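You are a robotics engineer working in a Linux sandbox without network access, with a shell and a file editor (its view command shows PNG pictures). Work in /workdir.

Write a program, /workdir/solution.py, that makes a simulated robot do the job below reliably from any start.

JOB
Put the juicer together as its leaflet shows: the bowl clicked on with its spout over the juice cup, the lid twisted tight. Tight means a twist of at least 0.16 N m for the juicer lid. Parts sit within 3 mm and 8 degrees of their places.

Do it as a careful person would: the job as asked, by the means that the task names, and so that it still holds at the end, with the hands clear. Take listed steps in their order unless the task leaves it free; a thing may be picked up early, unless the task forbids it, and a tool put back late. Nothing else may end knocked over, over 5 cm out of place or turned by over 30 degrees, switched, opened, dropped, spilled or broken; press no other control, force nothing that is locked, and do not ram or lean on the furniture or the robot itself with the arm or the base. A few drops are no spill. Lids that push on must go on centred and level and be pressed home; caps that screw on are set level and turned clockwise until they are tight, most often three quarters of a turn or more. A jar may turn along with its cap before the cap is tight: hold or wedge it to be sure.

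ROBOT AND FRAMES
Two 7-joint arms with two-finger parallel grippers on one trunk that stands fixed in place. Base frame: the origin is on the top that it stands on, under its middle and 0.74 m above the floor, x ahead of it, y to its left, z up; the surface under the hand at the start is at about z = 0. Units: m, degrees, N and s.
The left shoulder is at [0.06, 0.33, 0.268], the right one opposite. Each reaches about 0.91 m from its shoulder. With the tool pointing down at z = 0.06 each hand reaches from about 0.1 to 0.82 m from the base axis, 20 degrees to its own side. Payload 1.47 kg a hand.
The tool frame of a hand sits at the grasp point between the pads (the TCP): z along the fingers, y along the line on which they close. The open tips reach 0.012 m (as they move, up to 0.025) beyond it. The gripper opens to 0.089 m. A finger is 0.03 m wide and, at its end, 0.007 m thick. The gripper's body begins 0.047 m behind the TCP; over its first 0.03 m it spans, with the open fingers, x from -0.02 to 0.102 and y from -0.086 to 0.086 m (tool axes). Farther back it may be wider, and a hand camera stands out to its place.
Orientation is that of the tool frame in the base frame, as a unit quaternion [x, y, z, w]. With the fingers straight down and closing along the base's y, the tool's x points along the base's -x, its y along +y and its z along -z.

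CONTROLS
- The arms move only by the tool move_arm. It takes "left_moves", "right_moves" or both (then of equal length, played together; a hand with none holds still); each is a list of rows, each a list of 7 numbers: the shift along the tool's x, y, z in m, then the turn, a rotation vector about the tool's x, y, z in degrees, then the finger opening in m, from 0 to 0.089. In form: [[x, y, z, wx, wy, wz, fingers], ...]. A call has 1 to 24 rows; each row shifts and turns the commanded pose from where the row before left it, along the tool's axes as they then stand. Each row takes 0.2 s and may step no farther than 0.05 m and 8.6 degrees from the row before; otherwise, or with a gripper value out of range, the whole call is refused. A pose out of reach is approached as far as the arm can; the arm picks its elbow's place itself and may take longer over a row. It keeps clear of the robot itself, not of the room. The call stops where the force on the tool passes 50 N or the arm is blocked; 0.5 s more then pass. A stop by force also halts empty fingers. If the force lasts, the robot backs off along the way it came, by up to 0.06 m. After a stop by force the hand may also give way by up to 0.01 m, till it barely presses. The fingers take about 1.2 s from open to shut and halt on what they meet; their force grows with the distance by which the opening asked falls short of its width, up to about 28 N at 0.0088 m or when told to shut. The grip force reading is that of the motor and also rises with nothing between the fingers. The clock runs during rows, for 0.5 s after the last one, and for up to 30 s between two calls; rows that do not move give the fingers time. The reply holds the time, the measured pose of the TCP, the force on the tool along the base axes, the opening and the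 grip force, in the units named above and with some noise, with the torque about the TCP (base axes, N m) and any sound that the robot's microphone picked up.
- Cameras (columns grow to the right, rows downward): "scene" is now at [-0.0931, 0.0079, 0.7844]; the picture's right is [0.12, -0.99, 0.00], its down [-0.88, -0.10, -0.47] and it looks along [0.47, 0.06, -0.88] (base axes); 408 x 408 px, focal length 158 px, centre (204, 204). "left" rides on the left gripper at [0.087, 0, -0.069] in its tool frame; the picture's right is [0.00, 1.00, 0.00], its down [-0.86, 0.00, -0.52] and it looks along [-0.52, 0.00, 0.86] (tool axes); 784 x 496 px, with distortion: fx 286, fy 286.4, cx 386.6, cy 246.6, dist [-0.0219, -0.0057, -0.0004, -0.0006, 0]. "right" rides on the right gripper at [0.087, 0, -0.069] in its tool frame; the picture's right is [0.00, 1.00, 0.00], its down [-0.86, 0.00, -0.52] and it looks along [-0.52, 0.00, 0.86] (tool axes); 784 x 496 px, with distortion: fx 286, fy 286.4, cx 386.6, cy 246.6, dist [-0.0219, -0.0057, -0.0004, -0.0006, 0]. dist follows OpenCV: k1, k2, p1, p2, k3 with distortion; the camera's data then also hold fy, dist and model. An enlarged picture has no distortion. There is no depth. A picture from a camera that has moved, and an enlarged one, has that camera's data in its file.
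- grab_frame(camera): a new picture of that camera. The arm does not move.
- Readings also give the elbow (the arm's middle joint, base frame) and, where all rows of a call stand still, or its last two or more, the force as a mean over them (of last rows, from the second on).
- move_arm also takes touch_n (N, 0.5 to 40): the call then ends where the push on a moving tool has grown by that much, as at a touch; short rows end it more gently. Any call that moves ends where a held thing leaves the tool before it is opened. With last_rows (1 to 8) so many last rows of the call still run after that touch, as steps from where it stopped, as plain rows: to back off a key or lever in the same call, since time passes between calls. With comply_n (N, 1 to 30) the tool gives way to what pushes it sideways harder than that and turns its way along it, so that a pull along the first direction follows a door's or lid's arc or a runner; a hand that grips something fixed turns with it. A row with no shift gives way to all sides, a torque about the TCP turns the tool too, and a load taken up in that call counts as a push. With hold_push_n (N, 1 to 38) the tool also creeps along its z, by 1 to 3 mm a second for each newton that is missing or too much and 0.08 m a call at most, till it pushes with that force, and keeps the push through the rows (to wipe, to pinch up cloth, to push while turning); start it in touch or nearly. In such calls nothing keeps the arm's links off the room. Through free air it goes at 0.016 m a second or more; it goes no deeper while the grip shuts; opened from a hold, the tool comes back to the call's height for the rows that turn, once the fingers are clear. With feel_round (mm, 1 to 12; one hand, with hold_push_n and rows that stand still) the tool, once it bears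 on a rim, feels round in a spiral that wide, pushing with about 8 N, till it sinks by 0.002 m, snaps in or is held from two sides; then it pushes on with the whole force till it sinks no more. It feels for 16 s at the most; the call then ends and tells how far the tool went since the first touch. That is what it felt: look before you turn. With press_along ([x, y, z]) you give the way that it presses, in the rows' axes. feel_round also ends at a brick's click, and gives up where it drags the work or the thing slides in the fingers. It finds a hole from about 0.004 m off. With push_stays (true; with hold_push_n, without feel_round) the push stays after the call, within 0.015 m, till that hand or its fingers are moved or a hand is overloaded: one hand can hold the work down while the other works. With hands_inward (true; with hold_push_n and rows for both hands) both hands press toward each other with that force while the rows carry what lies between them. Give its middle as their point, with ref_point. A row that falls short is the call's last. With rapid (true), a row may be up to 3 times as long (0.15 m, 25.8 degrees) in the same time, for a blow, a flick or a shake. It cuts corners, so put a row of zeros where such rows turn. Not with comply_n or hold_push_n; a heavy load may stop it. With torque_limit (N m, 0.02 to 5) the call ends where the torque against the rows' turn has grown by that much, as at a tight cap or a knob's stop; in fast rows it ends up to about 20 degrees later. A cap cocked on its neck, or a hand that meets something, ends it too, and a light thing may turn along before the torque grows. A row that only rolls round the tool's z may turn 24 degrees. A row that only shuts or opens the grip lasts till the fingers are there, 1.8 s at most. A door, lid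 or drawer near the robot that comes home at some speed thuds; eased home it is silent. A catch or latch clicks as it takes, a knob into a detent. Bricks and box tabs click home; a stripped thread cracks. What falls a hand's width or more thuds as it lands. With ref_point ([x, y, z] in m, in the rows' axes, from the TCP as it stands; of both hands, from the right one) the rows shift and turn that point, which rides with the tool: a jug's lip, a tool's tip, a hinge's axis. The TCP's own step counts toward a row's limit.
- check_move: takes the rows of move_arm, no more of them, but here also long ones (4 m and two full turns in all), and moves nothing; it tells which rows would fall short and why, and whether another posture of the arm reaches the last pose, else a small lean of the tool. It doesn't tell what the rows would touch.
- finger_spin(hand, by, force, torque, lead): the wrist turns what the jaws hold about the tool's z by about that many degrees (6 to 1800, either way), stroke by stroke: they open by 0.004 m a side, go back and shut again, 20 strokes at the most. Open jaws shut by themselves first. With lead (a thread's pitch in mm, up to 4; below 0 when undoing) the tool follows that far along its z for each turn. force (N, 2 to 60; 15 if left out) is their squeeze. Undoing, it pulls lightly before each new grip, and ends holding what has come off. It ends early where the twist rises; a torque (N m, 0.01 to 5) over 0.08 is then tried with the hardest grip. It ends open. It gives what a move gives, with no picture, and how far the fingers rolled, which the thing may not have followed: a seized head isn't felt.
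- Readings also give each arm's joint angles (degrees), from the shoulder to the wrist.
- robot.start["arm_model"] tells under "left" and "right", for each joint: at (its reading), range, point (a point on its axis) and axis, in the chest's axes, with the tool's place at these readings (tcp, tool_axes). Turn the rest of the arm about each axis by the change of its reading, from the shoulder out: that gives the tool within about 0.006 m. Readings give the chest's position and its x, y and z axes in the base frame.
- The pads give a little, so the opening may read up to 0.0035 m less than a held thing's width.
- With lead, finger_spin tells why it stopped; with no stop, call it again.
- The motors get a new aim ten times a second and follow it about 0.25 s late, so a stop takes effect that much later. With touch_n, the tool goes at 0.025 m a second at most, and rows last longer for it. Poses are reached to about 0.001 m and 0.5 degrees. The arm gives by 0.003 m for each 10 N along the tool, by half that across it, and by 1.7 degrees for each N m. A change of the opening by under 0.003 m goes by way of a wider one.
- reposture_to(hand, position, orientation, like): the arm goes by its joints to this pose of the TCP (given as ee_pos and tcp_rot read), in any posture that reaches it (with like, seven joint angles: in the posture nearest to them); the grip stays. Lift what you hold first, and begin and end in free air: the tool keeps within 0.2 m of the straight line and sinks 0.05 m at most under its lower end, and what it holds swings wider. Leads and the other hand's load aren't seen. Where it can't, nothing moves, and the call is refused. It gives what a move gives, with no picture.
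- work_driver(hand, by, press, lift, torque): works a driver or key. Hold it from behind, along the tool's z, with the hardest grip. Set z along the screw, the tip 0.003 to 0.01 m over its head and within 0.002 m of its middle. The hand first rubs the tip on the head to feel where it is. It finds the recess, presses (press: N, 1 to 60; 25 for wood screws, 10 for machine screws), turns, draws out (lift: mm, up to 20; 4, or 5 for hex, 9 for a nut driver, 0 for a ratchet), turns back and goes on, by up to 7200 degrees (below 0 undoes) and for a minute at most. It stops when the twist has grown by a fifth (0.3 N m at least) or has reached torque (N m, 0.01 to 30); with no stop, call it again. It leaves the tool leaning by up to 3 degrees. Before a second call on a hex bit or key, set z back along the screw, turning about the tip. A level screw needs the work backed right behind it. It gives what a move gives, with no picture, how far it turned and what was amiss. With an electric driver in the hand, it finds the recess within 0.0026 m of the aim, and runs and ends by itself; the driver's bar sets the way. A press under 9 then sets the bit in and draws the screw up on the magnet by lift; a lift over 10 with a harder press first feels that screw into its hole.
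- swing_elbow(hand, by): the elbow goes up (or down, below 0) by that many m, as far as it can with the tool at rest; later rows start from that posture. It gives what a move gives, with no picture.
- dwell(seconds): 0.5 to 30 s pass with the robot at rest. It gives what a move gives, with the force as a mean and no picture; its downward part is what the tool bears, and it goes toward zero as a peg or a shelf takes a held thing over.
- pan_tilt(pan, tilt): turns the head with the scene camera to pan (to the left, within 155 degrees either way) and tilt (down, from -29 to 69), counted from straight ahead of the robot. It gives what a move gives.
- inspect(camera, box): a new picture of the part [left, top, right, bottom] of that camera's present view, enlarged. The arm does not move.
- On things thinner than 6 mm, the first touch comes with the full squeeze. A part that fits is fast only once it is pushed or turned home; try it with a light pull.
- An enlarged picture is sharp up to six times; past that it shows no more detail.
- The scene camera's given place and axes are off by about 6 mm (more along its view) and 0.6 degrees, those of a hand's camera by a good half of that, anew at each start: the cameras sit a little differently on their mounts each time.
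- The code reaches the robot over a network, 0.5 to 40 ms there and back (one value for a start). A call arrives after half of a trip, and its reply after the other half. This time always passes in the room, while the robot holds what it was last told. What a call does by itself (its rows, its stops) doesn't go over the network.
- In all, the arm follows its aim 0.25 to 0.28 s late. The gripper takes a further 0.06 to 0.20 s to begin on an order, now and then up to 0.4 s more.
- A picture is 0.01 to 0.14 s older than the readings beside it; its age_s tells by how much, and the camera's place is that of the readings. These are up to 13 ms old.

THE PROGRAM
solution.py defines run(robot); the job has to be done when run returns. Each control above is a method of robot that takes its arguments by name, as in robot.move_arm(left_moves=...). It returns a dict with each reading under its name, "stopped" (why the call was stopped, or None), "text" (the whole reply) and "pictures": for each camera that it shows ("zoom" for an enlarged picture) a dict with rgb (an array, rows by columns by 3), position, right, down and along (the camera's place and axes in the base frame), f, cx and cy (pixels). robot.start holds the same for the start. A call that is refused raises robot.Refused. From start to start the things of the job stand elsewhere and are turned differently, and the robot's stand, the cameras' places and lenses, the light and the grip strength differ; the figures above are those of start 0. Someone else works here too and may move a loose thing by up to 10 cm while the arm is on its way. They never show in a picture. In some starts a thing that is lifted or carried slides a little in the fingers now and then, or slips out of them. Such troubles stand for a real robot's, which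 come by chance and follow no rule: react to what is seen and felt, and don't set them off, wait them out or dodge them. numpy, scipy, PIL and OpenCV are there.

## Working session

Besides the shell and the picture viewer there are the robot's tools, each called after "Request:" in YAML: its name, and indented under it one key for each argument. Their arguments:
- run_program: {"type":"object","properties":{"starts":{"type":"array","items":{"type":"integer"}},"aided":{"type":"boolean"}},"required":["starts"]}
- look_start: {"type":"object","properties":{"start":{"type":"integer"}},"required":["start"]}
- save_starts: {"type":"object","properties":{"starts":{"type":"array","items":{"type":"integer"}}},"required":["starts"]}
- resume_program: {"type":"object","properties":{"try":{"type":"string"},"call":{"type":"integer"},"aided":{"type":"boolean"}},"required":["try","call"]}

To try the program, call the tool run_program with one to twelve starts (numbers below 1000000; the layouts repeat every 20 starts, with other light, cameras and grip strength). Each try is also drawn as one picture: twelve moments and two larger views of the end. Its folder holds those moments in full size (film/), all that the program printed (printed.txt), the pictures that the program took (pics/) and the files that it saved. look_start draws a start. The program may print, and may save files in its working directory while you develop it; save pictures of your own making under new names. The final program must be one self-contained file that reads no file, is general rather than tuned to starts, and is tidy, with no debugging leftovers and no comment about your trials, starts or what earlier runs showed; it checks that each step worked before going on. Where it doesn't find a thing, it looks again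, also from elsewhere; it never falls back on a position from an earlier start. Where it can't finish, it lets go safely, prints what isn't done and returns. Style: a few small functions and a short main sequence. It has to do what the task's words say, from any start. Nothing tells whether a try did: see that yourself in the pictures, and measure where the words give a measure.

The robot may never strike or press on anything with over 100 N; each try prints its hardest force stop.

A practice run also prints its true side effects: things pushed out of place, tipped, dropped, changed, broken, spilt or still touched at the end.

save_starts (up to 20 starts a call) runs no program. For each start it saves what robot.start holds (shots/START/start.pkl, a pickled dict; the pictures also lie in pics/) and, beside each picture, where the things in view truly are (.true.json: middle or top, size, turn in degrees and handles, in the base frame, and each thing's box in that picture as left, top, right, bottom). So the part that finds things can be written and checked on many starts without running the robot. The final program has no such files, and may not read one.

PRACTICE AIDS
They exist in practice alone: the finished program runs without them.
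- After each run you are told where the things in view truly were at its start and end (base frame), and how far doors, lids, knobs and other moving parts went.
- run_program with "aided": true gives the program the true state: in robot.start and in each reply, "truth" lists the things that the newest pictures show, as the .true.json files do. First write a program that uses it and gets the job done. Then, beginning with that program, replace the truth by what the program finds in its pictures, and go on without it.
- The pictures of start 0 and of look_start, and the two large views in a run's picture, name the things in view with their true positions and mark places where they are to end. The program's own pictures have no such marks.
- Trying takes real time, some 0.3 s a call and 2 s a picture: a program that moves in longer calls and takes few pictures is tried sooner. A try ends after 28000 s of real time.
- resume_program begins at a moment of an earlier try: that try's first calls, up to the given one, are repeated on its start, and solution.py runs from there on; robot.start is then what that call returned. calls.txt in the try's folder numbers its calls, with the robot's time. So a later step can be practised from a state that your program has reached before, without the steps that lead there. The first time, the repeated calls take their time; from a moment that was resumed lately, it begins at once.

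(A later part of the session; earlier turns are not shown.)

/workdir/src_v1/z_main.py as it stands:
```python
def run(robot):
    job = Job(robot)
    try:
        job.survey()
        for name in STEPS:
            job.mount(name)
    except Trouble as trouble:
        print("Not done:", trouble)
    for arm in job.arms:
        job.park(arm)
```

```bash
cd /workdir && cat src/c_vision.py src/d_find.py
```

```text
# ---------------------------------------------------------------- pictures

class View:
    """An enlarged picture with its camera, corrected for how the camera sits on its mount."""

    def __init__(self, picture, mount=np.zeros(6)):
        self.f = picture["f"]
        self.centre = np.array([picture["cx"], picture["cy"]]) - 0.5
        self.image = cv2.GaussianBlur(np.sqrt(picture["rgb"].astype("f4") / 255), (0, 0), 1.0)
        self.open = np.ones(self.image.shape[:2], "u1")
        axes = np.array([picture[name] for name in ("right", "down", "along")]).T
        self.nominal = pose_of(*picture["position"], Rotation.from_matrix(axes).as_rotvec())
        self.set_mount(mount)

    def set_mount(self, mount):
        self.camera = self.nominal @ pose_of(*mount[:3], mount[3:])
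        self.eye = self.camera[:3, 3]

    def project(self, points):
        seen = (points - self.eye) @ self.camera[:3, :3]
        return self.centre + self.f * seen[..., :2] / np.maximum(seen[..., 2:], 0.01)

    def scale(self, points):
        """The length that one pixel covers at these points."""
        return (points - self.eye) @ self.camera[:3, 2] / self.f

    def cover(self, points, margin=0.0):
        """Marks what lies within the outline of these points as hidden."""
        border = cv2.convexHull(np.clip(self.project(points), -1e4, 1e4).astype("i4"))
        cv2.fillConvexPoly(self.open, border, 0)
        cv2.polylines(self.open, [border], True, 0, 1 + int(2 * margin / max(1e-4, self.scale(points).mean())))

    def cells(self, pixels):
        """The rows and columns of the pixels, and whether they are in sight."""
        columns, rows = np.moveaxis(np.clip(pixels + 0.5, 0, np.array(self.open.shape[::-1]) - 1).astype(int), -1, 0)
        inside = (columns > 2) & (rows > 2) & (columns < self.open.shape[1] - 3) & (rows < self.open.shape[0] - 3)
        return rows, columns, inside & (self.open[rows, columns] > 0)

    @cached_property
    def tints(self):
        """For each colour of the things, how much each pixel and its neighbours look like it."""
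        image = self.image ** 2 + 0.02
        warm, yellow = np.log(image[..., 0] / image[..., 1]), np.log(image[..., 1] / image[..., 2])
        dark = np.log(np.percentile(image.mean(-1), 90) / image.mean(-1))
        tints = {"green": ramp(warm, 0.05, -0.03) * ramp(yellow, 0.0, 0.08),
                 "yellow": ramp(yellow, 0.15, 0.3) * ramp(warm - 0.22 * yellow, 0.12, 0.06) * ramp(warm, -0.05, 0.02),
                 "orange": ramp(warm, 0.3, 0.45) * ramp(yellow, 0.4, 0.7),
                 "brown": ramp(warm, 0.3, 0.45) * ramp(dark, 0.4, 0.9),
                 "dark": ramp(dark, 0.5, 1.1),
                 "white": ramp(dark, 0.7, 0.3) * ramp(yellow, 0.35, 0.2)}
        return {name: cv2.blur(cv2.dilate(tint, np.ones((3, 3))), (3, 3)) for name, tint in tints.items()}

    @cached_property
    def edge_distances(self):
        """For each of 8 directions, the distance in pixels to the nearest edge that runs that way."""
        dx, dy = (cv2.Sobel(self.image, -1, *order, scale=1000 / 8).astype("i2") for order in ((1, 0), (0, 1)))
        edges = cv2.Canny(dx, dy, 7, 14, L2gradient=True) > 0
        dx, dy = dx.astype("f4"), dy.astype("f4")
        runs = np.arctan2(-2 * (dx * dy).sum(-1), (dy * dy - dx * dx).sum(-1))
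        return np.array([cv2.distanceTransform((~edges | (np.cos(runs - k * np.pi / 4) < 0.8)).astype("u1"), cv2.DIST_L2, 3)
                         for k in range(8)])

    def sample(self, pixels):
        return cv2.remap(self.image, pixels.astype("f4"), None, cv2.INTER_LINEAR, borderMode=cv2.BORDER_REPLICATE)


def ring_points(count, radius, z, y=0.0, x=0.0):
    """Points along a level circle, each followed by its tangent."""
    angles = np.linspace(0, 2 * np.pi, max(3, int(count)), endpoint=False)
    c, s = np.cos(angles), np.sin(angles)
    return np.c_[x + radius * c, y + radius * s, z + 0 * c, -s, c, 0 * c]


def line_points(count, start, end):
    """Points along straight edges, each followed by its tangent."""
    count = max(1, int(count))
    along = (end - start)[..., None, :]
    points = start[..., None, :] + along * (np.arange(count)[:, None] + 0.5) / count
    return np.concatenate([points, 0 * points + unit(along)], -1)


def rod_edges(eyes, start, end, start_radius, end_radius):
    """The two edges that a round wall shows to each eye."""
    axis = unit(end - start)
    along = (eyes - start) @ axis[:, None]
    toward = eyes - start - along * axis
    radius = start_radius + (end_radius - start_radius) * along / np.linalg.norm(end - start)
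    cosine = np.clip(radius / np.linalg.norm(toward, axis=-1, keepdims=True), -1, 1)
    for side in (1, -1):
        out = cosine * unit(toward) + side * np.sqrt(1 - cosine ** 2) * np.cross(axis, unit(toward))
        yield start + start_radius * out, end + end_radius * out


def hidden(points, eyes, tubes):
    """Which points a part's own tubes hide from each eye; all in the part's frame."""
    (x, y, z), (dx, dy, dz) = np.moveaxis(points, -1, 0), np.moveaxis(eyes[..., None, :] - points + 1e-9, -1, 0)
    a, b, c = dx * dx + dy * dy, x * dx + y * dy, x * x + y * y
    behind = np.zeros(dx.shape, bool)
    for outer, inner, bottom, top in tubes:
        ends = np.clip([(bottom - z) / dz, (top - z) / dz], 0, 1)
        t = np.array([np.clip(-b / a, ends.min(0), ends.max(0)), *ends])
        squares = (a * t + 2 * b) * t + c
        behind |= (squares[0] < (outer - 0.0003) ** 2) & (squares.max(0) > (inner + 0.0003) ** 2) & (abs(t[1] - t[2]) > 1e-3)
    return behind


def outline(shape, eyes, spacing):
    """For each eye, a shape's edge points with their tangents, and which of them can be seen."""
    edges = [ring_points(max(0.024, 2 * np.pi * ring[0]) / spacing + 3, *ring) for ring in shape.rings]
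    for start, end in np.reshape(shape.lines, (-1, 2, 3)):
        edges.append(line_points(np.linalg.norm(end - start) / spacing, start, end))
    for start, end, *radii in shape.rods:
        start, end = np.array([start, end])
        edges += [line_points(np.linalg.norm(end - start) / spacing, *edge) for edge in rod_edges(eyes, start, end, *radii)]
    edges = np.concatenate([np.broadcast_to(some, eyes.shape[:-1] + some.shape[-2:]) for some in edges], -2)
    return edges, ~hidden(edges[..., :3], eyes, shape.tubes)


def match(view, shape, pose, reach):
    """Pairs the shape's edge points with edges of the picture within reach of them."""
    edges, seen = outline(shape, apply(inv(pose), view.eye[None])[0], 0.003)
    points = apply(pose, edges[:, :3])
    pixels = view.project(points)
    keep = seen & view.cells(pixels)[2]
    if keep.sum() < 10:
        return np.zeros((0, 9))
    edges, points, pixels = edges[keep], points[keep], pixels[keep]
    normals = (view.project(points + 1e-4 * edges[:, 3:] @ pose[:3, :3].T) - pixels)[:, ::-1] * [1, -1]
    normals /= np.linalg.norm(normals, axis=1, keepdims=True)
    scale = view.scale(points)
    width = max(2.0, reach / np.median(scale))
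    offsets = span(np.ceil(width) + 1, 0.5)
    profiles = view.sample(pixels[:, None] + offsets[:, None] * normals[:, None])
    slopes = np.linalg.norm(profiles[:, 2:] - profiles[:, :-2], axis=-1)
    before, here, after, offsets = slopes[:, :-2], slopes[:, 1:-1], slopes[:, 2:], offsets[2:-2]
    peaks = here * (here >= after) * (here > before) * np.exp(-(offsets / width) ** 2)
    best = np.arange(len(peaks)), peaks.argmax(1)
    shift = offsets[best[1]] + 0.25 * (before - after)[best] / np.minimum((before - 2 * here + after)[best], -1e-9)
    shift = np.where(peaks[best] > 0.004, shift, 1e3)
    return np.c_[edges[:, :3], pixels + shift[:, None] * normals, normals * scale[:, None], here[best], scale]


def nudged(pose, change, pivot):
    """The pose shifted by change[:3] and turned by change[3:6] about a point this far up its axis."""
    centre = (pose[..., :3, 3] + pivot * pose[..., :3, 2]).T
    return pose_of(*centre + change.T[:3], change[..., 3:6]) @ pose_of(*-centre) @ pose


def misfits(view, pose, pairs):
    return ((view.project(apply(pose, pairs[:, :3])) - pairs[:, 3:5]) * pairs[:, 5:7]).sum(1)


def descend(residuals, x, spread, scale):
    """A few robust Gauss-Newton steps; spread is how far from zero each unknown is expected to be."""
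    for _ in range(4):
        now = residuals(x)
        slopes = np.transpose([(residuals(x + step) - now) / 1e-6 for step in 1e-6 * np.eye(len(x))])
        weighted = slopes.T / (1 + (now / scale) ** 2) / 0.001 ** 2
        x = x - np.linalg.solve(weighted @ slopes + np.diag(spread ** -2.0), weighted @ now + x / spread ** 2)
    return x


def fit(shape, views, pose, spread, reach=0.0015):
    """Refines a pose by the edges in the views; also gives the share of the edges that were found in place."""
    change, spread = np.zeros(6), np.array(spread, float)
    for reach in (reach, reach, 0.6 * reach, 0.0008):
        pairs = [match(view, shape, nudged(pose, change, shape.height), reach) for view in views]

        def residuals(x):
            moved = nudged(pose, x, shape.height)
            return np.concatenate([misfits(view, moved, some) for view, some in zip(views, pairs)])

        change = descend(residuals, change, spread, 0.3 * reach)
    errors = abs(residuals(change))
    return nudged(pose, change, shape.height), (errors < 0.0005).sum() / (len(errors) + 10)


# ---------------------------------------------------------------- finding things

TABLE = (0.35, 0.08), (0.29, 0.66)      # middle and half size of the area that is searched
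SURE_SCORE, LEAST_SCORE, LEAST_SHARE = 0.48, 0.33, 0.5
FLAT, TUMBLED = (1, 1, 0.15, 0, 0, 1), (1,) * 6


def tint_score(shape, views, poses, occlude):
    """For each pose, the share of the shape's marks that show their colour, less where it shows all round too."""
    points = np.vstack([ring_points(3 + 100 * ring[0], *ring)[:, :3] for _, *ring in shape.marks])
    middles = apply(poses, np.array([[0, 0, shape.height / 2]]))
    halo = ring_points(10, np.hypot(shape.height / 2, abs(points[:, :2]).max()) + 0.012, 0)[:, :3]
    shown, count = 0.0, 0.3 * len(points)
    for view in views:
        tint = view.tints[shape.marks[0][0]]
        rows, columns, seen = view.cells(view.project(middles + halo @ view.camera[:3, :3].T))
        around = (tint[rows, columns] * seen).mean(1, keepdims=True)
        rows, columns, seen = view.cells(view.project(apply(poses, points)))
        if occlude:
            seen &= ~hidden(points, apply(inv(poses), view.eye[None])[:, 0], shape.tubes)
        shown, count = shown + (tint[rows, columns] * (1 - around) * seen).sum(1), count + seen.sum(1)
    return 1.2 * shown / count


def edge_score(shape, view, poses, tolerance):
    """For each pose, the share of the shape's edges that lie near such an edge of the picture, clutter aside."""
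    edges, seen = outline(shape, apply(inv(poses), view.eye[None])[:, 0], shape.height / 5)
    points = apply(poses, edges[..., :3])
    pixels = view.project(points)
    ahead = view.project(apply(poses, edges[..., :3] + 1e-4 * edges[..., 3:])) - pixels
    runs = np.round(np.arctan2(ahead[..., 1], ahead[..., 0]) * 8 / np.pi).astype(int)
    rows, columns, inside = view.cells(pixels)
    along, across = (1 / (1 + (view.edge_distances[(runs + k) % 8, rows, columns] * view.scale(points) / tolerance) ** 2)
                     for k in (0, 4))
    seen, count = seen & inside, seen.sum(1)
    return np.maximum(0, ((along - 0.6 * across) * seen).sum(1)) / (0.55 * seen.sum(1) + 0.45 * count + 1)


def score(shape, views, poses, tolerance=0.002):
    """How well each pose explains the views: about 0.6 where a thing shows clearly."""
    edges = np.linalg.norm([edge_score(shape, view, poses, tolerance) for view in views], 3, axis=0)
    return edges * (0.1 + tint_score(shape, views, poses, True))


def jittered(shape, poses, sizes):
    """The poses shifted and turned at random by about these six sizes, some also spun about their axis."""
    spins = RANDOM.uniform(-np.pi, np.pi, len(poses)) * RANDOM.choice([0, 0.03, 1], len(poses)) * bool(shape.rings)
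    return nudged(poses, RANDOM.normal(size=(len(poses), 6)) * sizes, shape.height / 2) @ spin(spins)


def leading(poses, values, count, cell):
    """The poses of highest value, no two of them in the same cell."""
    poses = poses[np.argsort(-values)]
    _, firsts = np.unique(np.round(poses[:, :3, 3] / cell) @ [1e8, 1e4, 1], return_index=True)
    return poses[np.sort(firsts)[:count]]


def search(shape, views, poses, free, finest=0.002):
    """The best pose near the given ones, and its score; free weighs the shifts and turns that are tried."""
    if len(poses) > 5000:
        poses = leading(poses, tint_score(shape, views, poses, False), 3000, 0.008)
    for tolerance, keep in zip(np.geomspace(0.006, finest, 8), (150, 90, 50, 30, 20, 12, 8, 5)):
        best = leading(poses, score(shape, views, poses, tolerance), keep, 0.5 * tolerance)
        sizes = 0.5 * tolerance * np.multiply(free, [1, 1, 1, *[2 / shape.height] * 3])
        poses = np.concatenate([best, jittered(shape, np.repeat(best, 3 + 200 // keep, 0), sizes)])
    scores = score(shape, views, poses)
    return poses[scores.argmax()], scores.max()


def aligned(name, pose, like):
    """A round part's pose, spun about its axis to be nearest to another."""
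    return pose if name in (BASE, BOWL) else pose @ spin(-yaw_of(inv(like) @ pose))


def measure(name, shape, view, expected, seeds, spread):
    """A part's pose in a close view, as expected or near one of the seeds, and the share of its edges in place."""
    free = np.minimum(1, np.divide(spread, [0.002] * 3 + [0.05] * 3))
    found, _ = search(shape, [view], seeds, free, 0.0008)
    (near, near_share), (far, far_share) = (fit(shape, [view], pose, spread) for pose in (expected, found))
    return (near, near_share) if near_share > far_share - 0.02 else (aligned(name, far, expected), far_share)


def resting(name, tilt):
    """The pose of a part that rests on the table over the origin with its axis tilted so."""
    pose = lean(tilt) @ pose_of(z=-SHAPES[name].height / 2)
    return raised(pose, -apply(pose, hull(name))[..., 2].min(-1))


def strewn(stances, middle, reach, count):
    """Random poses in these stances within reach (x, y) of the middle, with any heading."""
    x, y, heading, roll = RANDOM.uniform(-1, 1, (4, count))
    stances = np.resize(stances, (count, 4, 4))
    return pose_of(middle[0] + reach[0] * x, middle[1] + reach[1] * y) @ spin(np.pi * heading) @ stances @ spin(np.pi * roll)


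def find_loose(name, views, area):
    """Searches an area of the table for a part, standing or fallen over; gives its pose and the score."""
    best = None, 0.0
    for tilt in (0.0, SHAPES[name].lying, np.pi, np.linspace(0, np.pi, 40)):
        poses = strewn(raised(resting(name, tilt), 0.002), *area, 50000 if np.any(tilt) else 30000)
        pose, value = search(SHAPES[name], views, poses, TUMBLED if np.ndim(tilt) else FLAT)
        if value > best[1] + 0.03 or best[0] is None:
            best = pose, value
        if best[1] > SURE_SCORE:
            break
    return best


def find_leaflet(views):
    x, y, heading = RANDOM.uniform(-1, 1, (3, 4000))
    return search(SHAPES[LEAFLET], views, pose_of(0.52 + 0.15 * x, 0.1 + 0.25 * y) @ spin(0.15 * heading), (1, 1, 0, 0, 0, 0.5))


def calibrate(views, poses):
    """Finds the camera's mount and the base's pose from views of the base, in each of which it was found."""
    shape = SHAPES[BASE]
    start = upright(poses[score(shape, views, np.array(poses), 0.004).argmax()])
    poses = [pose @ spin(yaw_of(start) - yaw_of(pose)) for pose in poses]
    spread = np.array([0.02, 0.02, 1e-6, 1e-6, 1e-6, 0.1] + [0.004] * 3 + [0.4 * DEG] * 3)
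    x = np.zeros(12)
    for scale in (0.004, 0.0005, 0.0003, 0.0003):
        pairs = [match(view, shape, pose, 0.001) for view, pose in zip(views, poses)]

        def residuals(x):
            for view in views:
                view.set_mount(x[6:])
            return np.concatenate([misfits(view, nudged(start, x, 0), some) for view, some in zip(views, pairs)])

        x = descend(residuals, x, spread, scale)
        poses = [nudged(start, x, 0)] * len(views)
    return x[6:], poses[0], np.mean(abs(residuals(x)) < 0.0005)
```

```bash
cd /workdir && cat src/e_arm.py
```

```text
# ---------------------------------------------------------------- keeping clear

SHOULDERS = {"left": np.array([0.06, 0.33, 0.268]), "right": np.array([0.06, -0.33, 0.268])}
ROBOT_POSTS = [(0.06, 0.33, 0.065, 1.0), (0.06, -0.33, 0.065, 1.0), (0.0, 0.0, 0.07, 1.0)]
UNSEEN_HEIGHT = 0.13    # taken for whatever stands beyond the outermost things


def tip_reach(opening):
    """How far the finger tips stand out beyond the TCP."""
    return np.interp(opening, [0, 0.02, 0.045, 0.06, 0.07, 0.08, 0.089],
                     [0.0245, 0.025, 0.0235, 0.021, 0.0185, 0.0155, 0.012])


def finger_points(opening, side):
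    tip, pad = tip_reach(opening), opening / 2
    profile = [(pad, tip), (pad + 0.0065, tip), (pad + 0.013, tip - 0.01), (pad + 0.022, -0.018),
               (0.045 + 0.45 * opening, -0.04), (pad, tip - 0.04)]
    return np.array([(x, side * y, z) for y, z in profile for x in (-0.015, 0, 0.015)])


def hand_points(opening):
    """Points on the outside of fingers, body, camera and wrist, in the tool frame."""
    body = grid([-0.03, 0, 0.035], [-0.053, 0, 0.053], [-0.047, -0.1])
    camera = grid([0.05, 0.07, 0.107], [-0.02, 0, 0.02], [-0.056, -0.1])
    wrist = grid([-0.045, 0.045], [-0.045, 0.045], [-0.17, -0.25])
    return np.vstack([finger_points(opening, 1), finger_points(opening, -1), body, camera, wrist])


def posts(name, pose):
    """Rows (x, y, radius, top) of upright cylinders that cover a thing."""
    tilt = tilt_of(pose)
    rows = []
    for x, y, radius, top in SHAPES[name].bulk:
        for z in (top,) if tilt < 0.2 else (0.2 * top, 0.8 * top):
            place = apply(pose, np.array([[x, y, z]]))[0]
            rows.append((*place[:2], radius, place[2] + radius * np.sin(tilt) + (tilt >= 0.2) * 0.2 * top * abs(np.cos(tilt))))
    return rows


class Room:
    """What a hand has to keep clear of, as upright obstacles that each have a height."""

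    def __init__(self, things, sides):
        self.posts = np.array(ROBOT_POSTS + [row for name, pose in things.items() for row in posts(name, pose)])
        self.card, self.sides = things.get(LEAFLET, pose_of(x=2.0)), sides
        self.stairs = np.arange(8) / 8
        self.tops = np.r_[self.posts[:, 3], CARD_HEIGHT * (self.stairs + 1 / 8), UNSEEN_HEIGHT, 1.0]

    def beside(self, points):
        """How far each point is beside each obstacle: the things, the leaflet's slope, the unseen sides, the back."""
        x, y = points[..., :1], points[..., 1:2]
        things = np.hypot(x - self.posts[:, 0], y - self.posts[:, 1]) - self.posts[:, 2]
        on_card = apply(inv(self.card), points)
        card = np.maximum(CARD_FRONT + (CARD_RIDGE - CARD_FRONT) * self.stairs - on_card[..., :1],
                          abs(on_card[..., 1:2]) - CARD_SIDE - 0.005)
        return np.concatenate([things, card, np.minimum(y - self.sides[0], self.sides[1] - y),
                               CARD_BACK - on_card[..., :1]], -1)

    def clearance(self, poses, points):
        """For each pose, the least distance of its points from anything; the table counts less strictly."""
        points = apply(poses, points)
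        return np.minimum(np.maximum(self.beside(points), points[..., 2:] - self.tops).min((-1, -2)),
                          5 * (points[..., 2].min(-1) - 0.006))

    def lowest(self, way, points, floor, margins):
        """For each pose at height 0, how far up it has to go to pass over all that comes within the margin."""
        points = apply(way, points)
        below = np.where(self.beside(points) < margins[:, None, None], self.tops + 0.026, floor).max(-1)
        return (np.maximum(below, floor) - points[..., 2]).max(-1)


# ---------------------------------------------------------------- the arms

CAMERA = pose_of(0.087, 0, -0.069) @ lean(-31.15 * DEG) @ spin(90 * DEG)
WRIST_RANGE = 130 * DEG
CRUISE_HEIGHT = 0.42


def rows_along(way, opening):
    return [[*map(float, (*step[:3, 3], *turn_of(step) / DEG, opening))] for step in inv(way[:-1]) @ way[1:]]


def evenly(way, step):
    """Poses along a way that lie at most one step and 7 degrees apart."""
    turns = Rotation.from_matrix(way[:, :3, :3])
    sizes = np.maximum(gap(way[:-1], way[1:]) / step, (turns[:-1].inv() * turns[1:]).magnitude() / (7 * DEG))
    along = np.r_[0, np.cumsum(sizes + 1e-6)]
    marks = np.linspace(0, along[-1], int(along[-1]) + 2)
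    return pose_of(*(np.interp(marks, along, way[:, i, 3]) for i in range(3)), Slerp(along, turns)(marks).as_rotvec())


class Arm:
    """One arm with its gripper and camera."""

    def __init__(self, robot, side):
        self.robot, self.side, self.shoulder = robot, side, SHOULDERS[side]
        self.reply = robot.start
        self.opening = min(0.089, self.read("grip_width"))
        self.mount = np.zeros(6)
        self.sounds = []
        self.load = self.site = self.grip = None    # the part in the hand, where it is held, the tool in its frame

    def read(self, name):
        return self.reply[f"{self.side}_{name}"]

    @property
    def pose(self):
        return pose_of(*self.read("ee_pos"), Rotation.from_quat(self.read("tcp_rot")).as_rotvec())

    @property
    def load_pose(self):
        return self.pose @ inv(self.grip)

    def holds(self):
        return 0.4 * self.site.width < self.read("grip_width") < self.site.width + 0.008

    def wrist(self, poses):
        """The wrist's turn from the middle of its range, where the camera points away from the shoulder."""
        out = poses[..., :2, 3] - self.shoulder[:2]
        return wrap(yaw_of(poses @ DOWN) - np.arctan2(out[..., 1], out[..., 0]) - np.pi)

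    def reaches(self, poses):
        root = poses[..., :3, 3] - 0.247 * poses[..., :3, 2] - self.shoulder
        out = np.hypot(root[..., 0], root[..., 1]) - 0.076
        stretch = np.hypot(out, root[..., 2])
        return ((out > 0.06) & (stretch > 0.125) & (stretch < 0.62) & (abs(self.wrist(poses)) < WRIST_RANGE)
                & (poses[..., 2, 2] < -np.cos(70 * DEG)))

    def confirms(self, *goals):
        """Asks the robot whether the arm gets to these poses, one after the other."""
        way = [self.pose]
        for goal in goals:
            between = self.sweep(way[-1], goal, (0, 0))[7::8]
            between[:, 2, 3] = np.linspace(way[-1][2, 3], goal[2, 3], len(between) + 1)[1:]
            way += list(between)
        return "short" not in self.robot.check_move(**{f"{self.side}_moves": rows_along(np.array(way), 0.04)})["text"]

    def move(self, *way, step=0.04, **options):
        """Moves through the poses; tells why it stopped, or None."""
        while len(way):
            way = evenly(np.array([self.pose, *way]), step)
            self.reply = self.robot.move_arm(**{f"{self.side}_moves": rows_along(way[:25], self.opening)}, **options)
            self.sounds.append(str(self.reply.get("heard")))
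            if self.load and not self.holds():
                name, self.load = self.load, None
                raise Mishap(f"the {name} has left the fingers")
            if self.reply["stopped"]:
                return self.reply["stopped"]
            way = way[25:]
        return None

    def settle(self, goal):
        for _ in range(2):
            if gap(self.pose, goal) > 0.0006 or np.linalg.norm(turn_of(inv(goal) @ self.pose)) > 0.7 * DEG:
                self.move(goal)

    def fingers(self, opening):
        self.opening = opening
        self.move(self.pose)

    def let_go(self):
        """Opens the fingers a little, without flinging the part, and draws them back."""
        self.load = None
        self.fingers(self.site.width + 0.006)
        self.fingers(self.site.width + 0.016)
        self.move(backed(self.pose, 0.06), step=0.02)

    def lift_elbow(self):
        """Swings the elbow back up where it has drifted off to the side."""
        out, elbow = self.pose[:2, 3] - self.shoulder[:2], self.read("elbow") - self.shoulder
        if abs(out[0] * elbow[1] - out[1] * elbow[0]) > 0.08 * np.linalg.norm(out) and self.pose[2, 2] < -0.9:
            with suppress(self.robot.Refused):
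                self.reply = self.robot.swing_elbow(hand=self.side, by=0.3)

    def sweep(self, start, goal, bends):
        """Poses at height 0 from start to goal, bent sideways, round the shoulder and within the wrist's range."""
        ends = np.array([start, goal])
        out = ends[:, :2, 3] - self.shoulder[:2]
        wrists = self.wrist(ends)
        leans = [turn_of(end) for end in inv(spin(yaw_of(ends @ DOWN)) @ DOWN) @ ends]
        ahead, t = out[1] - out[0], np.linspace(0, 1, 40)[:, None]
        at = out[0] + t * ahead + (bends[0] * np.sin(np.pi * t) + bends[1] * np.sin(2 * np.pi * t)) * ahead[::-1] * [-1, 1]
        at *= np.maximum(1, min(0.22, *np.linalg.norm(out, axis=1)) / np.linalg.norm(at, axis=1, keepdims=True))
        yaws = np.arctan2(at[:, 1], at[:, 0]) + np.pi + np.linspace(*wrists, len(t))
        return pose_of(*(at + self.shoulder[:2]).T) @ spin(yaws) @ DOWN @ pose_of(turn=np.linspace(*leans, len(t)))

    def route(self, goal, room, bends):
        """A way to the goal that is no higher than it has to be with a load, and well up without one."""
        way, points = self.sweep(self.pose, goal, bends), hand_points(self.opening)
        if self.load:
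            points = np.vstack([points, apply(inv(self.grip), hull(self.load))])
        gone = np.r_[0, np.cumsum(gap(way[:-1], way[1:]))]
        margins = np.minimum(0.02, 0.004 + 0.3 * np.minimum(gone, gone[-1] - gone))
        heights = maximum_filter1d(room.lowest(way, points, 0.028 if self.load else UNSEEN_HEIGHT, margins), 3)
        if not self.load:
            heights = np.maximum(heights, np.linspace(self.pose[2, 3], goal[2, 3], len(way)))
        heights = np.minimum(heights, CRUISE_HEIGHT)
        heights[:2], heights[-3:] = np.maximum(heights[:2], self.pose[2, 3]), np.maximum(heights[-3:], goal[2, 3])
        way[:, 2, 3] = heights
        drop = apply(way, points)[..., 2].min(-1)
        return way, (drop[1:] * np.diff(gone)).sum() + 0.03 * abs(np.diff(heights)).sum() + 0.01 * (~self.reaches(way)).sum()

    def travel(self, goal, room):
        """Goes to the goal past all things."""
        bends = grid(span(0.4, 0.1), span(0.1, 0.1)) if self.load else [(0, 0)]
        way, _ = min((self.route(goal, room, bend) for bend in bends), key=lambda route: route[1])
        step = 0.025 if self.load else 0.04
        stop = (gap(self.pose, way[0]) > 0.005 and self.move(way[0], step=step)) or self.move(*way[1:], step=step)
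        if not stop:
            self.lift_elbow()
            stop = gap(self.pose, goal) > 0.004 and self.move(goal, step=step)
        if stop or gap(self.pose, goal) > 0.012:
            raise Mishap(f"the {self.side} hand did not get through")

    def look(self, points, margin=0.0):
        """An enlarged picture of these points, in which the fingers count as hiding what lies behind them."""
        points = (points[:, None] + grid(*[[-margin, margin]] * 2, [0])).reshape(-1, 3)
        seen = apply(inv(self.pose @ CAMERA), points)
        pixels = np.array([386.6, 246.6]) + 286 * seen[:, :2] / np.maximum(seen[:, 2:], 0.02)
        size = np.array([784, 496])
        low, high = np.clip(pixels.min(0), 0, size), np.clip(pixels.max(0), 0, size)
        extent = size * np.clip(((high - low) / size).max(), 1 / 6, 1)
        corner = np.clip((low + high - extent) / 2, 0, size - extent)
        return self.picture([int(value) for value in (*corner, *corner + extent)])

    def picture(self, box):
        view = View(self.robot.inspect(camera=self.side, box=box)["pictures"]["zoom"], self.mount)
        for side in (1, -1):
            view.cover(apply(self.pose, finger_points(self.read("grip_width"), side)))
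        return view
```

```bash
cd /workdir && cat src/f_job.py src/z_main.py
```

```text
# ---------------------------------------------------------------- where everything is

LOOKOUTS = [(0.43, 0.38, 8), (0.30, 0.2, 8), (0.33, 0.5, -10)]      # x, distance from the middle, lean in degrees
ON_TABLE = (0.004, 0.004, 0.002, 0.03, 0.03, 0.2)
IN_FINGERS = (0.004, 0.004, 0.004, 0.08, 0.08, 0.1)
ON_JUICER = (0.003, 0.003, 0.001, 0.003, 0.003, 0.02)


class Scene:
    """Keeps track of the things with the cameras."""

    def __init__(self, robot):
        self.robot = robot
        self.arms = [Arm(robot, side) for side in SHOULDERS]
        self.things, self.mounted, self.flat_spots = {}, [], []
        self.sides = (0.0, 0.0)

    def room(self, *without):
        return Room({name: pose for name, pose in self.things.items() if name not in without}, self.sides)

    def seat(self, name):
        return self.things[BASE] @ pose_of(*STEPS[name].seat)

    @property
    def guide(self):
        """The uppermost part that shows where the juicer's axis is."""
        return next((name for name in (LID, BOWL) if name in self.mounted), BASE)

    def place(self, name, pose):
        """Notes where a thing is; the juicer goes with its guide."""
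        if name == self.guide:
            heading = yaw_of(self.things[BASE] if name == LID else pose)
            self.things[BASE] = pose_of(*(pose @ pose_of(z=SHAPES[name].height))[:2, 3]) @ spin(heading)
            self.things.update({part: self.seat(part) for part in self.mounted})
        else:
            self.things[name] = pose
        for _, y, radius, _ in posts(name, pose):
            self.sides = min(self.sides[0], y - radius - 0.04), max(self.sides[1], y + radius + 0.04)

    def park(self, arm, lookout=LOOKOUTS[0]):
        x, aside, angle = lookout
        goal = pose_of(x, 0.08 + aside * np.sign(arm.shoulder[1]), CRUISE_HEIGHT) @ spin(np.pi) @ DOWN @ lean(angle * DEG)
        if gap(arm.pose, goal) > 0.02:
            arm.travel(goal, self.room())

    def make_way(self, arm):
        self.park(next(other for other in self.arms if other is not arm))

    def overview(self, lookout):
        """Pictures of the table from the head and from both hands."""
        for arm in self.arms:
            self.park(arm)
        half = min(203, int(0.7 * self.robot.start["pictures"]["scene"]["f"]))
        views = [View(self.robot.inspect(camera="scene", box=[204 - half] * 2 + [204 + half] * 2)["pictures"]["zoom"])]
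        for arm in self.arms:
            with suppress(Mishap):
                self.park(arm, lookout)
            views.append(arm.picture([110, 0, 674, 357]))
            self.park(arm)
        return views

    def recognise(self, name, views, anywhere):
        """Looks for a thing where it was, or anywhere; notes its pose and tells whether it was seen."""
        shape, known = SHAPES[name], self.things.get(name)
        if not anywhere:
            if known is None:
                return False
            pose, value = search(shape, views, jittered(shape, np.tile(known, (100, 1, 1)), 0.004 * np.array(FLAT)), FLAT)
        elif name == LEAFLET:
            pose, value = find_leaflet(views)
        elif name == self.guide:
            stance = pose_of(z=STEPS[name].seat[2] if name in STEPS else 0)
            pose, value = search(shape, views, strewn(stance, *TABLE, 40000), FLAT)
        else:
            pose, value = find_loose(name, views, TABLE)
        if value < (LEAST_SCORE if anywhere else SURE_SCORE):
            return False
        if anywhere or gap(pose, known) > 0.008:
            self.place(name, pose)
        for part in [BASE, *self.mounted] if name == self.guide else [name]:
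            for view in views:
                view.cover(apply(self.things[part], hull(part)))
        return True

    def survey(self, needed):
        """Finds the things anew, looking from other places too while a needed one is missing."""
        wanted = [name for name in SEARCH_ORDER if name not in self.mounted and name != BASE]
        wanted.insert(1, self.guide)
        missing = set(needed)
        for lookout in LOOKOUTS:
            views = self.overview(lookout)
            moved = [name for name in wanted if not self.recognise(name, views, False)]
            unseen = [name for name in moved if not self.recognise(name, views, True)]
            missing &= set(unseen)
            if not missing:
                return
        raise Trouble(f"the {' and the '.join(missing)} cannot be found")

    def sight(self, arm, name):
        """Measures a loose thing from close by; gives the view and the pose."""
        shape, known = SHAPES[name], self.things[name]
        view = arm.look(apply(known, hull(name)), 0.02)
        seeds = jittered(shape, np.tile(known, (1200, 1, 1)), [0.009, 0.009, 0.002, 0.04, 0.04, 0.15])
        pose, share = measure(name, shape, view, known, seeds, ON_TABLE)
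        if name in (CUP, CAGE):
            other, other_share = fit(shape, [view], pose @ pose_of(z=shape.height) @ DOWN, ON_TABLE)
            if other_share > share + 0.05:
                pose, share = other, other_share
        if share < LEAST_SHARE:
            raise Mishap(f"the {name} is not where it was")
        return view, pose

    def calibrate(self, arm):
        """Looks at the base from four sides, to learn where it is and how the hand's camera sits."""
        self.make_way(arm)
        out = self.things[BASE][:2, 3] - arm.shoulder[:2]
        sightings = []
        for wrist, height, aside in ((-100, 0.29, 0.04), (-35, 0.21, -0.03), (35, 0.29, -0.04), (100, 0.21, 0.03)):
            goals = (pose_of(*(arm.shoulder[:2] + np.outer(np.linspace(1, 0.7, 16), out)).T, height)
                     @ spin(np.arctan2(out[1], out[0]) + np.pi + wrist * DEG) @ DOWN @ pose_of(y=aside))
            arm.travel(goals[arm.reaches(goals).argmax()], self.room())
            sightings.append(self.sight(arm, BASE))
        mount, pose, share = calibrate(*zip(*sightings))
        if share < 0.45:
            raise Mishap("the views of the base do not agree")
        arm.mount = mount
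        self.place(BASE, pose)

    def get_bearings(self):
        for arm in self.arms:
            arm.move(raised(arm.pose, 0.4 - arm.pose[2, 3]))
        self.robot.pan_tilt(pan=8, tilt=55)
        self.survey(SHAPES)
        self.flat_spots = [self.things[name][:2, 3] for name in STEPS]
        for arm in self.arms:
            for _ in range(4):
                with suppress(Mishap):
                    self.calibrate(arm)
                    break
                self.survey([BASE])
            else:
                raise Trouble("the base cannot be measured")

    def see_load(self, arm, *others):
        """Measures how the part sits in the fingers; gives the view, which also shows the other points."""
        name, expected = arm.load, arm.load_pose
        view = arm.look(np.vstack([apply(expected, hull(name)), *others]), 0.012)
        x, z, swing, roll = RANDOM.normal(size=(4, 1500)) * RANDOM.choice([0.3, 1, 3], 1500)
        pads = arm.pose @ pose_of(z=tip_reach(arm.site.width) - 0.008)
        seeds = pads @ pose_of(0.005 * x, 0, 0.005 * z) @ lean(0.25 * swing) @ inv(pads) @ expected @ spin(0.08 * roll)
        pose, share = measure(name, SHAPES[name], view, expected, seeds, IN_FINGERS)
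        if share < 0.4:
            raise Mishap(f"the {name} cannot be made out in the fingers")
        arm.grip = inv(pose) @ arm.pose
        return view

    def see_juicer(self, view, reach):
        """Measures the juicer's axis in a view; tells whether it showed."""
        shape, known = SHAPES[self.guide], self.things[self.guide]
        seeds = nudged(known, RANDOM.normal(size=(300, 6)) * [reach, reach, 0, 0, 0, 0], 0)
        shifted = seeds[edge_score(shape, view, seeds, 0.001).argmax()]
        pose, share = max((fit(shape, [view], pose, ON_JUICER) for pose in (known, shifted)), key=lambda found: found[1])
        if share > 0.3:
            self.place(self.guide, pose)
        return share > 0.3

    def see_on_juicer(self, arm, name):
        """Looks for a part in or on the juicer; gives its pose, or None."""
        shape, seat = crown(name), self.seat(name)
        view = arm.look(apply(seat, hull(name)), 0.025)
        seeds = jittered(shape, raised(seat, RANDOM.exponential(0.006, 1200)), [0.003, 0.003, 0, 0.12, 0.12, 0.05])
        pose, share = measure(name, shape, view, seat, seeds, (0.002, 0.002, 0.004, 0.1, 0.1, 0.1))
        return pose if share > LEAST_SHARE else None


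# ---------------------------------------------------------------- choosing grips and places

HOVER = 0.03    # how far over the juicer's opening a part is brought


def grips(site):
    """Tool poses, in the part's frame, that put the pads on this site."""
    for angle in {sign * degrees * DEG for degrees in site.leans for sign in (1, -1)}:
        corner, inset = (0.015 * np.sin(2 * angle), 0) if site.wall else (0, 0.01 * abs(np.sin(angle)))
        for side in {site.wall, -site.wall}:
            yield pose_of(0, side, site.z) @ DOWN @ lean(angle) @ pose_of(corner, 0, inset - tip_reach(site.width))


def merit(arm, tools, opening, room, headroom):
    """How good tool poses are: within reach, clear of things, upright, and with the wrist far from its stop."""
    merits = np.full(len(tools), -1.0)
    usable = arm.reaches(tools) & arm.reaches(raised(tools, headroom)) & arm.reaches(backed(tools, 0.06))
    if usable.any():
        tools = tools[usable]
        merits[usable] = (np.minimum(room.clearance(tools, hand_points(opening)), 0.03)
                          - 0.004 * (arm.wrist(tools) / WRIST_RANGE) ** 2 - 0.02 * gap(tools, pose_of(*arm.shoulder))
                          - 0.012 * np.arccos(np.minimum(1, -tools[:, 2, 2])))
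    return merits


def best_seat(scene, arm, name, site, grip):
    """The merit of putting a part in with this grip, and its pose at the lowest point."""
    step = STEPS[name]
    poses = raised(scene.seat(name), step.rest - step.seat[2]) @ (TURNS[:1] if name == BOWL else TURNS)
    room = scene.room(name, *([] if name == BOWL else scene.mounted))
    merits = merit(arm, poses @ grip, site.opening, room, step.entry + HOVER - step.rest)
    if name == LID:
        merits += 0.01 * arm.wrist(poses @ grip)
    usable = site is step.sites[0] and grip[2, 2] < -np.cos(22 * DEG)
    return merits.max() if usable else -1.0, poses[merits.argmax()]


def free_spots(scene, name):
    """Level places for a part: on the bare table before the leaflet, or where a part has stood."""
    bare = apply(scene.things[LEAFLET], grid(np.arange(-0.36, -0.14, 0.035), span(0.14, 0.035), [0]))[:, :2]
    spots = np.vstack([bare[bare[:, 0] > 0.17], scene.flat_spots])
    space = scene.room(name).beside(np.c_[spots, 0 * spots[:, 0]]).min(1) - np.hypot(*hull(name).T[:2]).max()
    return spots[space > min(0.025, space.max() - 0.005)]


def best_spot(scene, arm, name, site, grip, tilt):
    """The merit of setting a part down with this grip and this tilt of its axis, and its pose there."""
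    rolls = resting(name, tilt) @ TURNS
    stance = rolls[(rolls @ grip)[:, 2, 2].argmin()] if tilt else rolls[0]
    poses = (pose_of(*free_spots(scene, name).T)[:, None] @ TURNS[::2] @ stance).reshape(-1, 4, 4)
    merits = merit(arm, poses @ grip, site.opening, scene.room(name), 0.05) - 0.03 * gap(poses, scene.seat(name))
    return merits.max(), poses[merits.argmax()]


def table_tilts(name):
    """The tilts at which a part may be let go on the table: upright, so that it rights itself, or lying."""
    shape = SHAPES[name]
    return 0.0, 0.35 * np.arctan2(min(ring[0] for ring in shape.rings if ring[0] > 0.015), shape.height / 2), shape.lying


def options(scene, name, failed):
    """For each arm and way to hold a part as it lies, the best grip: (merit, arm, site, grip)."""
    room = scene.room(name)
    for arm in scene.arms:
        for site in STEPS[name].sites:
            for grip in grips(site):
                tools = scene.things[name] @ TURNS @ grip
                merits = merit(arm, tools, site.opening, room, 0.05)
                for tool in failed:
                    merits -= 0.02 * (abs(tools - tool).max((1, 2)) < 0.3)
                if name == BOWL:
                    pinch = (TURNS @ grip)[:, :2, 3]
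                    merits[pinch[:, 0] > 0.6 * np.linalg.norm(pinch, axis=1)] = -1.0
                every = name == BOWL and site is STEPS[name].sites[0]
                for index in range(len(TURNS)) if every else [merits.argmax()]:
                    if merits[index] > -0.035:
                        yield merits[index], arm, site, TURNS[index] @ grip


def plan(scene, name, failed):
    """The arm, site and grip that bring a part furthest: into the juicer, else upright, else onto its side."""
    picks = list(options(scene, name, failed))
    for tilt in (None, *table_tilts(name)):
        plans = []
        for pick, *choice in picks:
            put, pose = best_seat(scene, choice[0], name, *choice[1:]) if tilt is None else best_spot(scene, choice[0], name, *choice[1:], tilt)
            if put > -0.035:
                plans.append((min(pick, put) + 0.2 * (pick + put), choice, pose))
        for _, (arm, site, grip), pose in sorted(plans, key=lambda one: -one[0])[:12]:
            if arm.confirms(scene.things[name] @ grip, raised(pose, 0.03) @ grip):
                return arm, site, grip
    raise Trouble(f"no hand can take the {name} where it lies")


# ---------------------------------------------------------------- handling the parts

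def pick(scene, arm, name, site, grip):
    """Takes hold of a part and lifts it off."""
    scene.make_way(arm)
    arm.opening, arm.site = site.opening, site
    known = scene.things[name]
    arm.travel(backed(known @ grip, 0.07), scene.room())
    _, pose = scene.sight(arm, name)
    scene.place(name, pose)
    if abs(pose - known)[:3].max() > 0.35:
        raise Mishap(f"the {name} lies otherwise than it seemed")
    goal = pose @ grip
    arm.move(backed(goal, 0.07))
    arm.move(backed(goal, 0.035))
    if arm.move(goal, step=0.008, touch_n=5):
        raise Mishap(f"the fingers met something at the {name}")
    arm.settle(goal)
    arm.fingers(0.0)
    if not arm.holds():
        raise Mishap(f"the fingers missed the {name}")
    arm.load, arm.grip = name, inv(pose) @ arm.pose
    arm.move(raised(arm.pose, 0.02), step=0.02)


def put_down(scene, arm):
    """Sets the held part on the table, upright if the grip allows it."""
    name = arm.load
    for tilt in table_tilts(name):
        value, pose = best_spot(scene, arm, name, arm.site, arm.grip, tilt)
        if value > -0.04:
            break
    else:
        raise Trouble(f"there is no place to set the {name} down")
    arm.travel(raised(pose, 0.03) @ arm.grip, scene.room(name))
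    with suppress(Mishap):
        scene.see_load(arm)
    arm.move(raised(pose, 0.02) @ arm.grip)
    arm.move(raised(pose, -0.008) @ arm.grip, step=0.003, touch_n=3)
    scene.place(name, arm.load_pose)
    arm.let_go()


def lower(scene, arm):
    """Carries the held part over its seat and lowers it; tells whether it got all the way down."""
    name, step = arm.load, STEPS[arm.load]
    turn = pose_of(turn=turn_of(inv(scene.seat(name)) @ best_seat(scene, arm, name, arm.site, arm.grip)[1]))

    def aim(height):
        return raised(scene.seat(name), height - step.seat[2]) @ turn @ arm.grip

    arm.travel(aim(step.entry + HOVER), scene.room(name))
    for height, reach in ((step.entry + 0.006, 0.006), (step.rest + 0.007, 0.001)):
        view = scene.see_load(arm, apply(raised(scene.seat(name), step.entry - step.seat[2]), hull(name) * [1.2, 1.2, 0]))
        if best_seat(scene, arm, name, arm.site, arm.grip)[0] < -0.04:
            raise Mishap(f"the {name} has swung in the fingers")
        if name not in (BOWL, CAGE):
            view.cover(apply(arm.load_pose, hull(name)))
        scene.see_juicer(view, reach)
        arm.settle(aim(max(arm.load_pose[2, 3], step.entry + 0.004)))
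        if arm.move(aim(height), step=0.006, touch_n=3):
            return False
    arm.move(aim(step.rest - 0.012), step=0.002, touch_n=9 if name == BOWL else 3)
    return arm.load_pose[2, 3] < step.rest + 0.004


def tighten(arm):
    """Turns the lid clockwise, with a fresh grip where the wrist runs out, until it is tight."""
    for _ in range(4):
        twist = 0.0
        while arm.wrist(arm.pose) > -WRIST_RANGE:
            arm.move(arm.load_pose @ spin(-(12 if twist < 0.09 else 4) * DEG) @ arm.grip, hold_push_n=5)
            twist = arm.read("wrist_torque")[2]
            if twist > 0.3:
                return
        arm.load = None
        arm.fingers(arm.site.opening)
        arm.move(*arm.load_pose @ TURNS[1:19] @ arm.grip)
        arm.fingers(0.0)
        arm.load = LID
    raise Trouble("the lid does not get tight")


def install(scene, arm):
    """Puts the held part into the juicer and lets it go."""
    name = arm.load
    for _ in range(4):
        if lower(scene, arm):
            break
    else:
        raise Mishap(f"the {name} does not go in")
    if name == LID:
        tighten(arm)
    arm.let_go()


def is_seated(scene, name, pose):
    if pose is None:
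        return False
    error = inv(scene.seat(name)) @ pose
    return gap(pose, scene.seat(name)) < 0.004 and tilt_of(error) < 5 * DEG and (name != BOWL or abs(yaw_of(error)) < 5 * DEG)


def mount(scene, name):
    """Brings one part into its place, wherever it stands or falls on the way."""
    failed = []
    for _ in range(10):
        arm, site, grip = plan(scene, name, failed)
        failed.append(scene.things[name] @ grip)
        try:
            pick(scene, arm, name, site, grip)
            failed.pop()
            if best_seat(scene, arm, name, site, arm.grip)[0] < -0.04:
                put_down(scene, arm)
            else:
                install(scene, arm)
                pose = scene.see_on_juicer(arm, name)
                if is_seated(scene, name, pose) or name == SIEVE:
                    scene.mounted.append(name)
                    scene.things[name] = scene.seat(name)
                    return
                raise Trouble(f"the {name} is not seated")
        except Mishap as mishap:
            print(f"{mishap}; trying again")
            if arm.load:
                with suppress(Mishap):
                    put_down(scene, arm)
            else:
                arm.let_go()
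        scene.survey([name])
    raise Trouble(f"the {name} could not be put in")


def withdraw(scene):
    """Sets down whatever is still held and takes both hands clear."""
    for arm in scene.arms:
        with suppress(Mishap, Trouble):
            if arm.load:
                put_down(scene, arm)
            scene.park(arm)


def run(robot):
    scene = Scene(robot)
    try:
        scene.get_bearings()
        for name in STEPS:
            mount(scene, name)
            print(f"the {name} is in place")
    except (Trouble, Mishap, robot.Refused) as trouble:
        print(f"Not done: {', '.join(name for name in STEPS if name not in scene.mounted)}, as {trouble}")
    withdraw(scene)
```

```bash
cd /workdir && cat src/dev.py data.py t3.py ev.sh; cat t8.py
```

```text
# ================= dev
import pickle, sys, time, traceback
np.set_printoptions(precision=4, suppress=True, linewidth=200)
LOG = []; META = []; TRUTH = {}
def log(*a):
    with open('log.txt', 'a') as f: print(*a, file=f)
def tpose(t):
    a = np.radians(t['yaw']); off = {BOWL: [-0.0185, 0.0235], BASE: [0, 0.0365]}.get(t['name'], [0, 0])
    return pose_of(*t['centre'][:2], t['foot_top_z'][0]) @ spin(a) @ pose_of(*off)
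def fmt(T):
    return '(%.1f %.1f %.1f y%.0f t%.1f)' % (*T[:3, 3] * 1000, yaw_of(T) / DEG, tilt_of(T) / DEG)
def ftr(n):
    t = TRUTH.get(n)
    return 'T(%.1f %.1f %.0f y%.0f t%s)' % (*tpose(t)[:3, 3] * 1000, t['yaw'], t['tilt']) if t else 'T?'
def stack():
    return [f.name for f in traceback.extract_stack() if f.filename == __file__ or 'solution' in f.filename]
class Proxy:
    def __init__(s, r):
        s.r = r; s.start = r.start; s.Refused = r.Refused; s.n = 0; s.last = r.start; s.upd(r.start)
    def upd(s, r):
        for t in r.get('truth') or []:
            if 'yaw' in t: TRUTH[t['name']] = t
    def __getattr__(s, name):
        def call(**k):
            r = getattr(s.r, name)(**k); s.n += 1; s.upd(r)
            st = '>'.join(x for x in stack() if x not in ('run', 'call', 'stack', 'move', 'mount', '<lambda>', 'real_run'))
            if name in ('move_arm', 'swing_elbow'):
                s.last = r
                h = k.get('hand') or ('left' if 'left_moves' in k else 'right')
                T = pose_of(*r[h + '_ee_pos'], Rotation.from_quat(r[h + '_tcp_rot']).as_rotvec())
                J = r[h + '_joint angles']
                log(s.n, '%.0fs' % r['time_s'], h[0], st, fmt(T @ DOWN), 'F', r[h + '_force'], 'Tz', r[h + '_wrist_torque'][2], 'w%.1f' % (r[h + '_grip_width'] * 1000),
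                    'J', *np.round(J).astype(int), 'Ez%.2f' % r[h + '_elbow'][2], ('STOP ' + r['stopped'][14:110]) if r['stopped'] else '', ('HEARD %s' % r['heard']) if r.get('heard') else '')
            elif name == 'inspect':
                h = k['camera']; m = dict(n=s.n, stack=st, cam=h, box=k['box'], truth=dict(TRUTH), pic={a: b for a, b in r['pictures']['zoom'].items() if a != 'rgb'}, **CTX)
                if h != 'scene': m.update(tcp=s.last[h + '_ee_pos'], rot=s.last[h + '_tcp_rot'], w=s.last[h + '_grip_width'])
                META.append(m); pickle.dump(META, open('meta.pkl', 'wb'))
                if r.get('heard'): log(s.n, 'HEARD', r['heard'])
            return r
        return call
CTX = {}
real_run = run
def run(robot):
    try: real_run(Proxy(robot))
    except Exception: log(traceback.format_exc()); print(traceback.format_exc()[-600:])
import pickle,cv2,glob,numpy as np
def load(run):
    M=pickle.load(open(f'{run}/meta.pkl','rb'))
    files=sorted(glob.glob(f'{run}/pics/*_zoom.png'))
    assert len(files)==len(M),(run,len(files),len(M))
    for m,f in zip(M,files): m['file']=f
    return M
def pic(m):
    return dict(m['pic'],rgb=cv2.imread(m['file'])[...,::-1])
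from core import *
np.set_printoptions(precision=4,suppress=True,linewidth=200)
def tpose(t):
    a = np.radians(t['yaw']); off = {BOWL: [-0.0185, 0.0235], BASE: [0, 0.0365]}.get(t['name'], [0, 0])
    return pose_of(*t['centre'][:2], t['foot_top_z'][0]) @ spin(a) @ pose_of(*off)
def tool(m): return pose_of(*m['tcp'],Rotation.from_quat(m['rot']).as_rotvec())
def view(m,mount=np.zeros(6)):
    v=View(pic(m),mount)
    if 'tcp' in m:
        for s in(1,-1): v.cover(apply(tool(m),finger_points(m['w'],s)))
    return v
def draw(v,shape,pose,img=None,col=(0,255,255)):
    if img is None:
        img=(v.image**2*255).astype('u1')[...,::-1].copy(); img[v.open==0]=img[v.open==0]//2+[60,0,0]
    E,k=outline(shape,apply(inv(pose),v.eye[None])[0],0.003); E=E[k]
    for u in v.project(apply(pose,E[:,:3])): cv2.circle(img,tuple(np.round(np.clip(u,-999,1999)).astype(int).tolist()),1,col,-1)
    return img
def fmt(T): return '(%.1f %.1f %.1f y%.1f t%.1f)' % (*T[:3, 3] * 1000, yaw_of(T) / DEG, tilt_of(T) / DEG)
from data import *
from mont import mont
C=pickle.load(open('cal.pkl','rb'))
RUNS=['runs/012_start1']+sorted(glob.glob('runs/015*'))
def items(name,key):
    for run in RUNS:
        for m in load(run):
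            if m['name']==name and key in m['stack'] and not(run.endswith('4') and m['cam']=='right'):
                yield run,m,view(m,C[run,m['cam']][0]),tpose(m['truth'][name])
if __name__=='__main__':
  out=[]
  for name in STEPS:
    S=SHAPES[name]; R=np.arange(0.002,0.062,0.00025); Z=np.arange(-0.004,0.092,0.00025)
    acc=np.zeros((len(Z),len(R)))
    for run,m,v,T in items(name,'locate'):
        a=np.linspace(0,2*np.pi,48,endpoint=False)
        rr,zz=np.meshgrid(R,Z)
        s=0
        for t in a:
            P=apply(T,np.stack([rr*np.cos(t),rr*np.sin(t),zz],-1).reshape(-1,3)); uv=v.project(P)
            n=(v.project(P+1e-4*T[:3,:3]@[-np.sin(t),np.cos(t),0])-uv)[:,::-1]*[1,-1]; n/=np.linalg.norm(n,axis=1,keepdims=True)
            uv=uv.reshape(*rr.shape,2); n=n.reshape(uv.shape)
            g=np.linalg.norm(v.sample(uv+n)-v.sample(uv-n),axis=-1)
            s=s+np.sqrt(np.minimum(g,0.08))
        acc+=s
    acc-=acc.min(); acc/=acc.max()
    im=cv2.applyColorMap((acc**1.5*255).astype('u1')[::-1],cv2.COLORMAP_TURBO); im=cv2.resize(im,None,fx=1.6,fy=1.6)
    for r in range(10,62,10): x=int((r-2)*4*1.6); cv2.line(im,(x,0),(x,8),(255,255,255)); cv2.putText(im,str(r),(x-8,20),0,.4,(255,255,255))
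    for z in range(0,92,10): y=int(im.shape[0]-(z+4)*4*1.6); cv2.line(im,(0,y),(8,y),(255,255,255)); cv2.putText(im,str(z),(10,y+4),0,.4,(255,255,255))
    out.append(im)
    from scipy.ndimage import maximum_filter
    pk=np.argwhere((acc==maximum_filter(acc,7))&(acc>0.45)); pk=pk[np.argsort(-acc[pk[:,0],pk[:,1]])][:12]
    print(name,[(round(R[j]*1000,1),round(Z[i]*1000,1),round(acc[i,j],2)) for i,j in pk])
  mont(out,'v/a.png',4)
for d in "$@"; do echo "== $d"; grep -E "MOVED|SLID|LOST|VERIFY|HEARD|STOP|^Refused|Error" $d/log.txt | grep -v "as much as was asked" | sed -E 's/ base T.*//; s/ F \[/ F[/; s/STOP +[0-9]* \((left|right) hand\)://' | cut -c1-190 | head -${N:-14}; done
from t3 import *
import time,sys
class R: start={'left_grip_width':.08,'right_grip_width':.08}
for run in sys.argv[1:]:
    M=load(run); V=[view(m) for m in M[:3]]; TR=M[2]['truth']; txt=run[-7:]; t=time.time(); S=Scene(R())
    for n in SEARCH_ORDER:
        ok=S.recognise(n,V,True); T=pose_of(*TR[n]['centre'][:2]) if n==LEAFLET else tpose(TR[n]); p=S.things.get(n,np.eye(4))
        txt+=' %s %.0f%s%s%s|'%(n.split()[-1][:4],gap(p,T)*1000,' y%.0f'%(wrap(yaw_of(p)-yaw_of(T))/DEG) if n in(LEAFLET,BASE,BOWL) else '',' t%.0f'%(tilt_of(p)/DEG) if tilt_of(p)>.01 else '',' !!!' if gap(p,T)>.02 else '')
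    print(txt,'%.0fs'%(time.time()-t))
```

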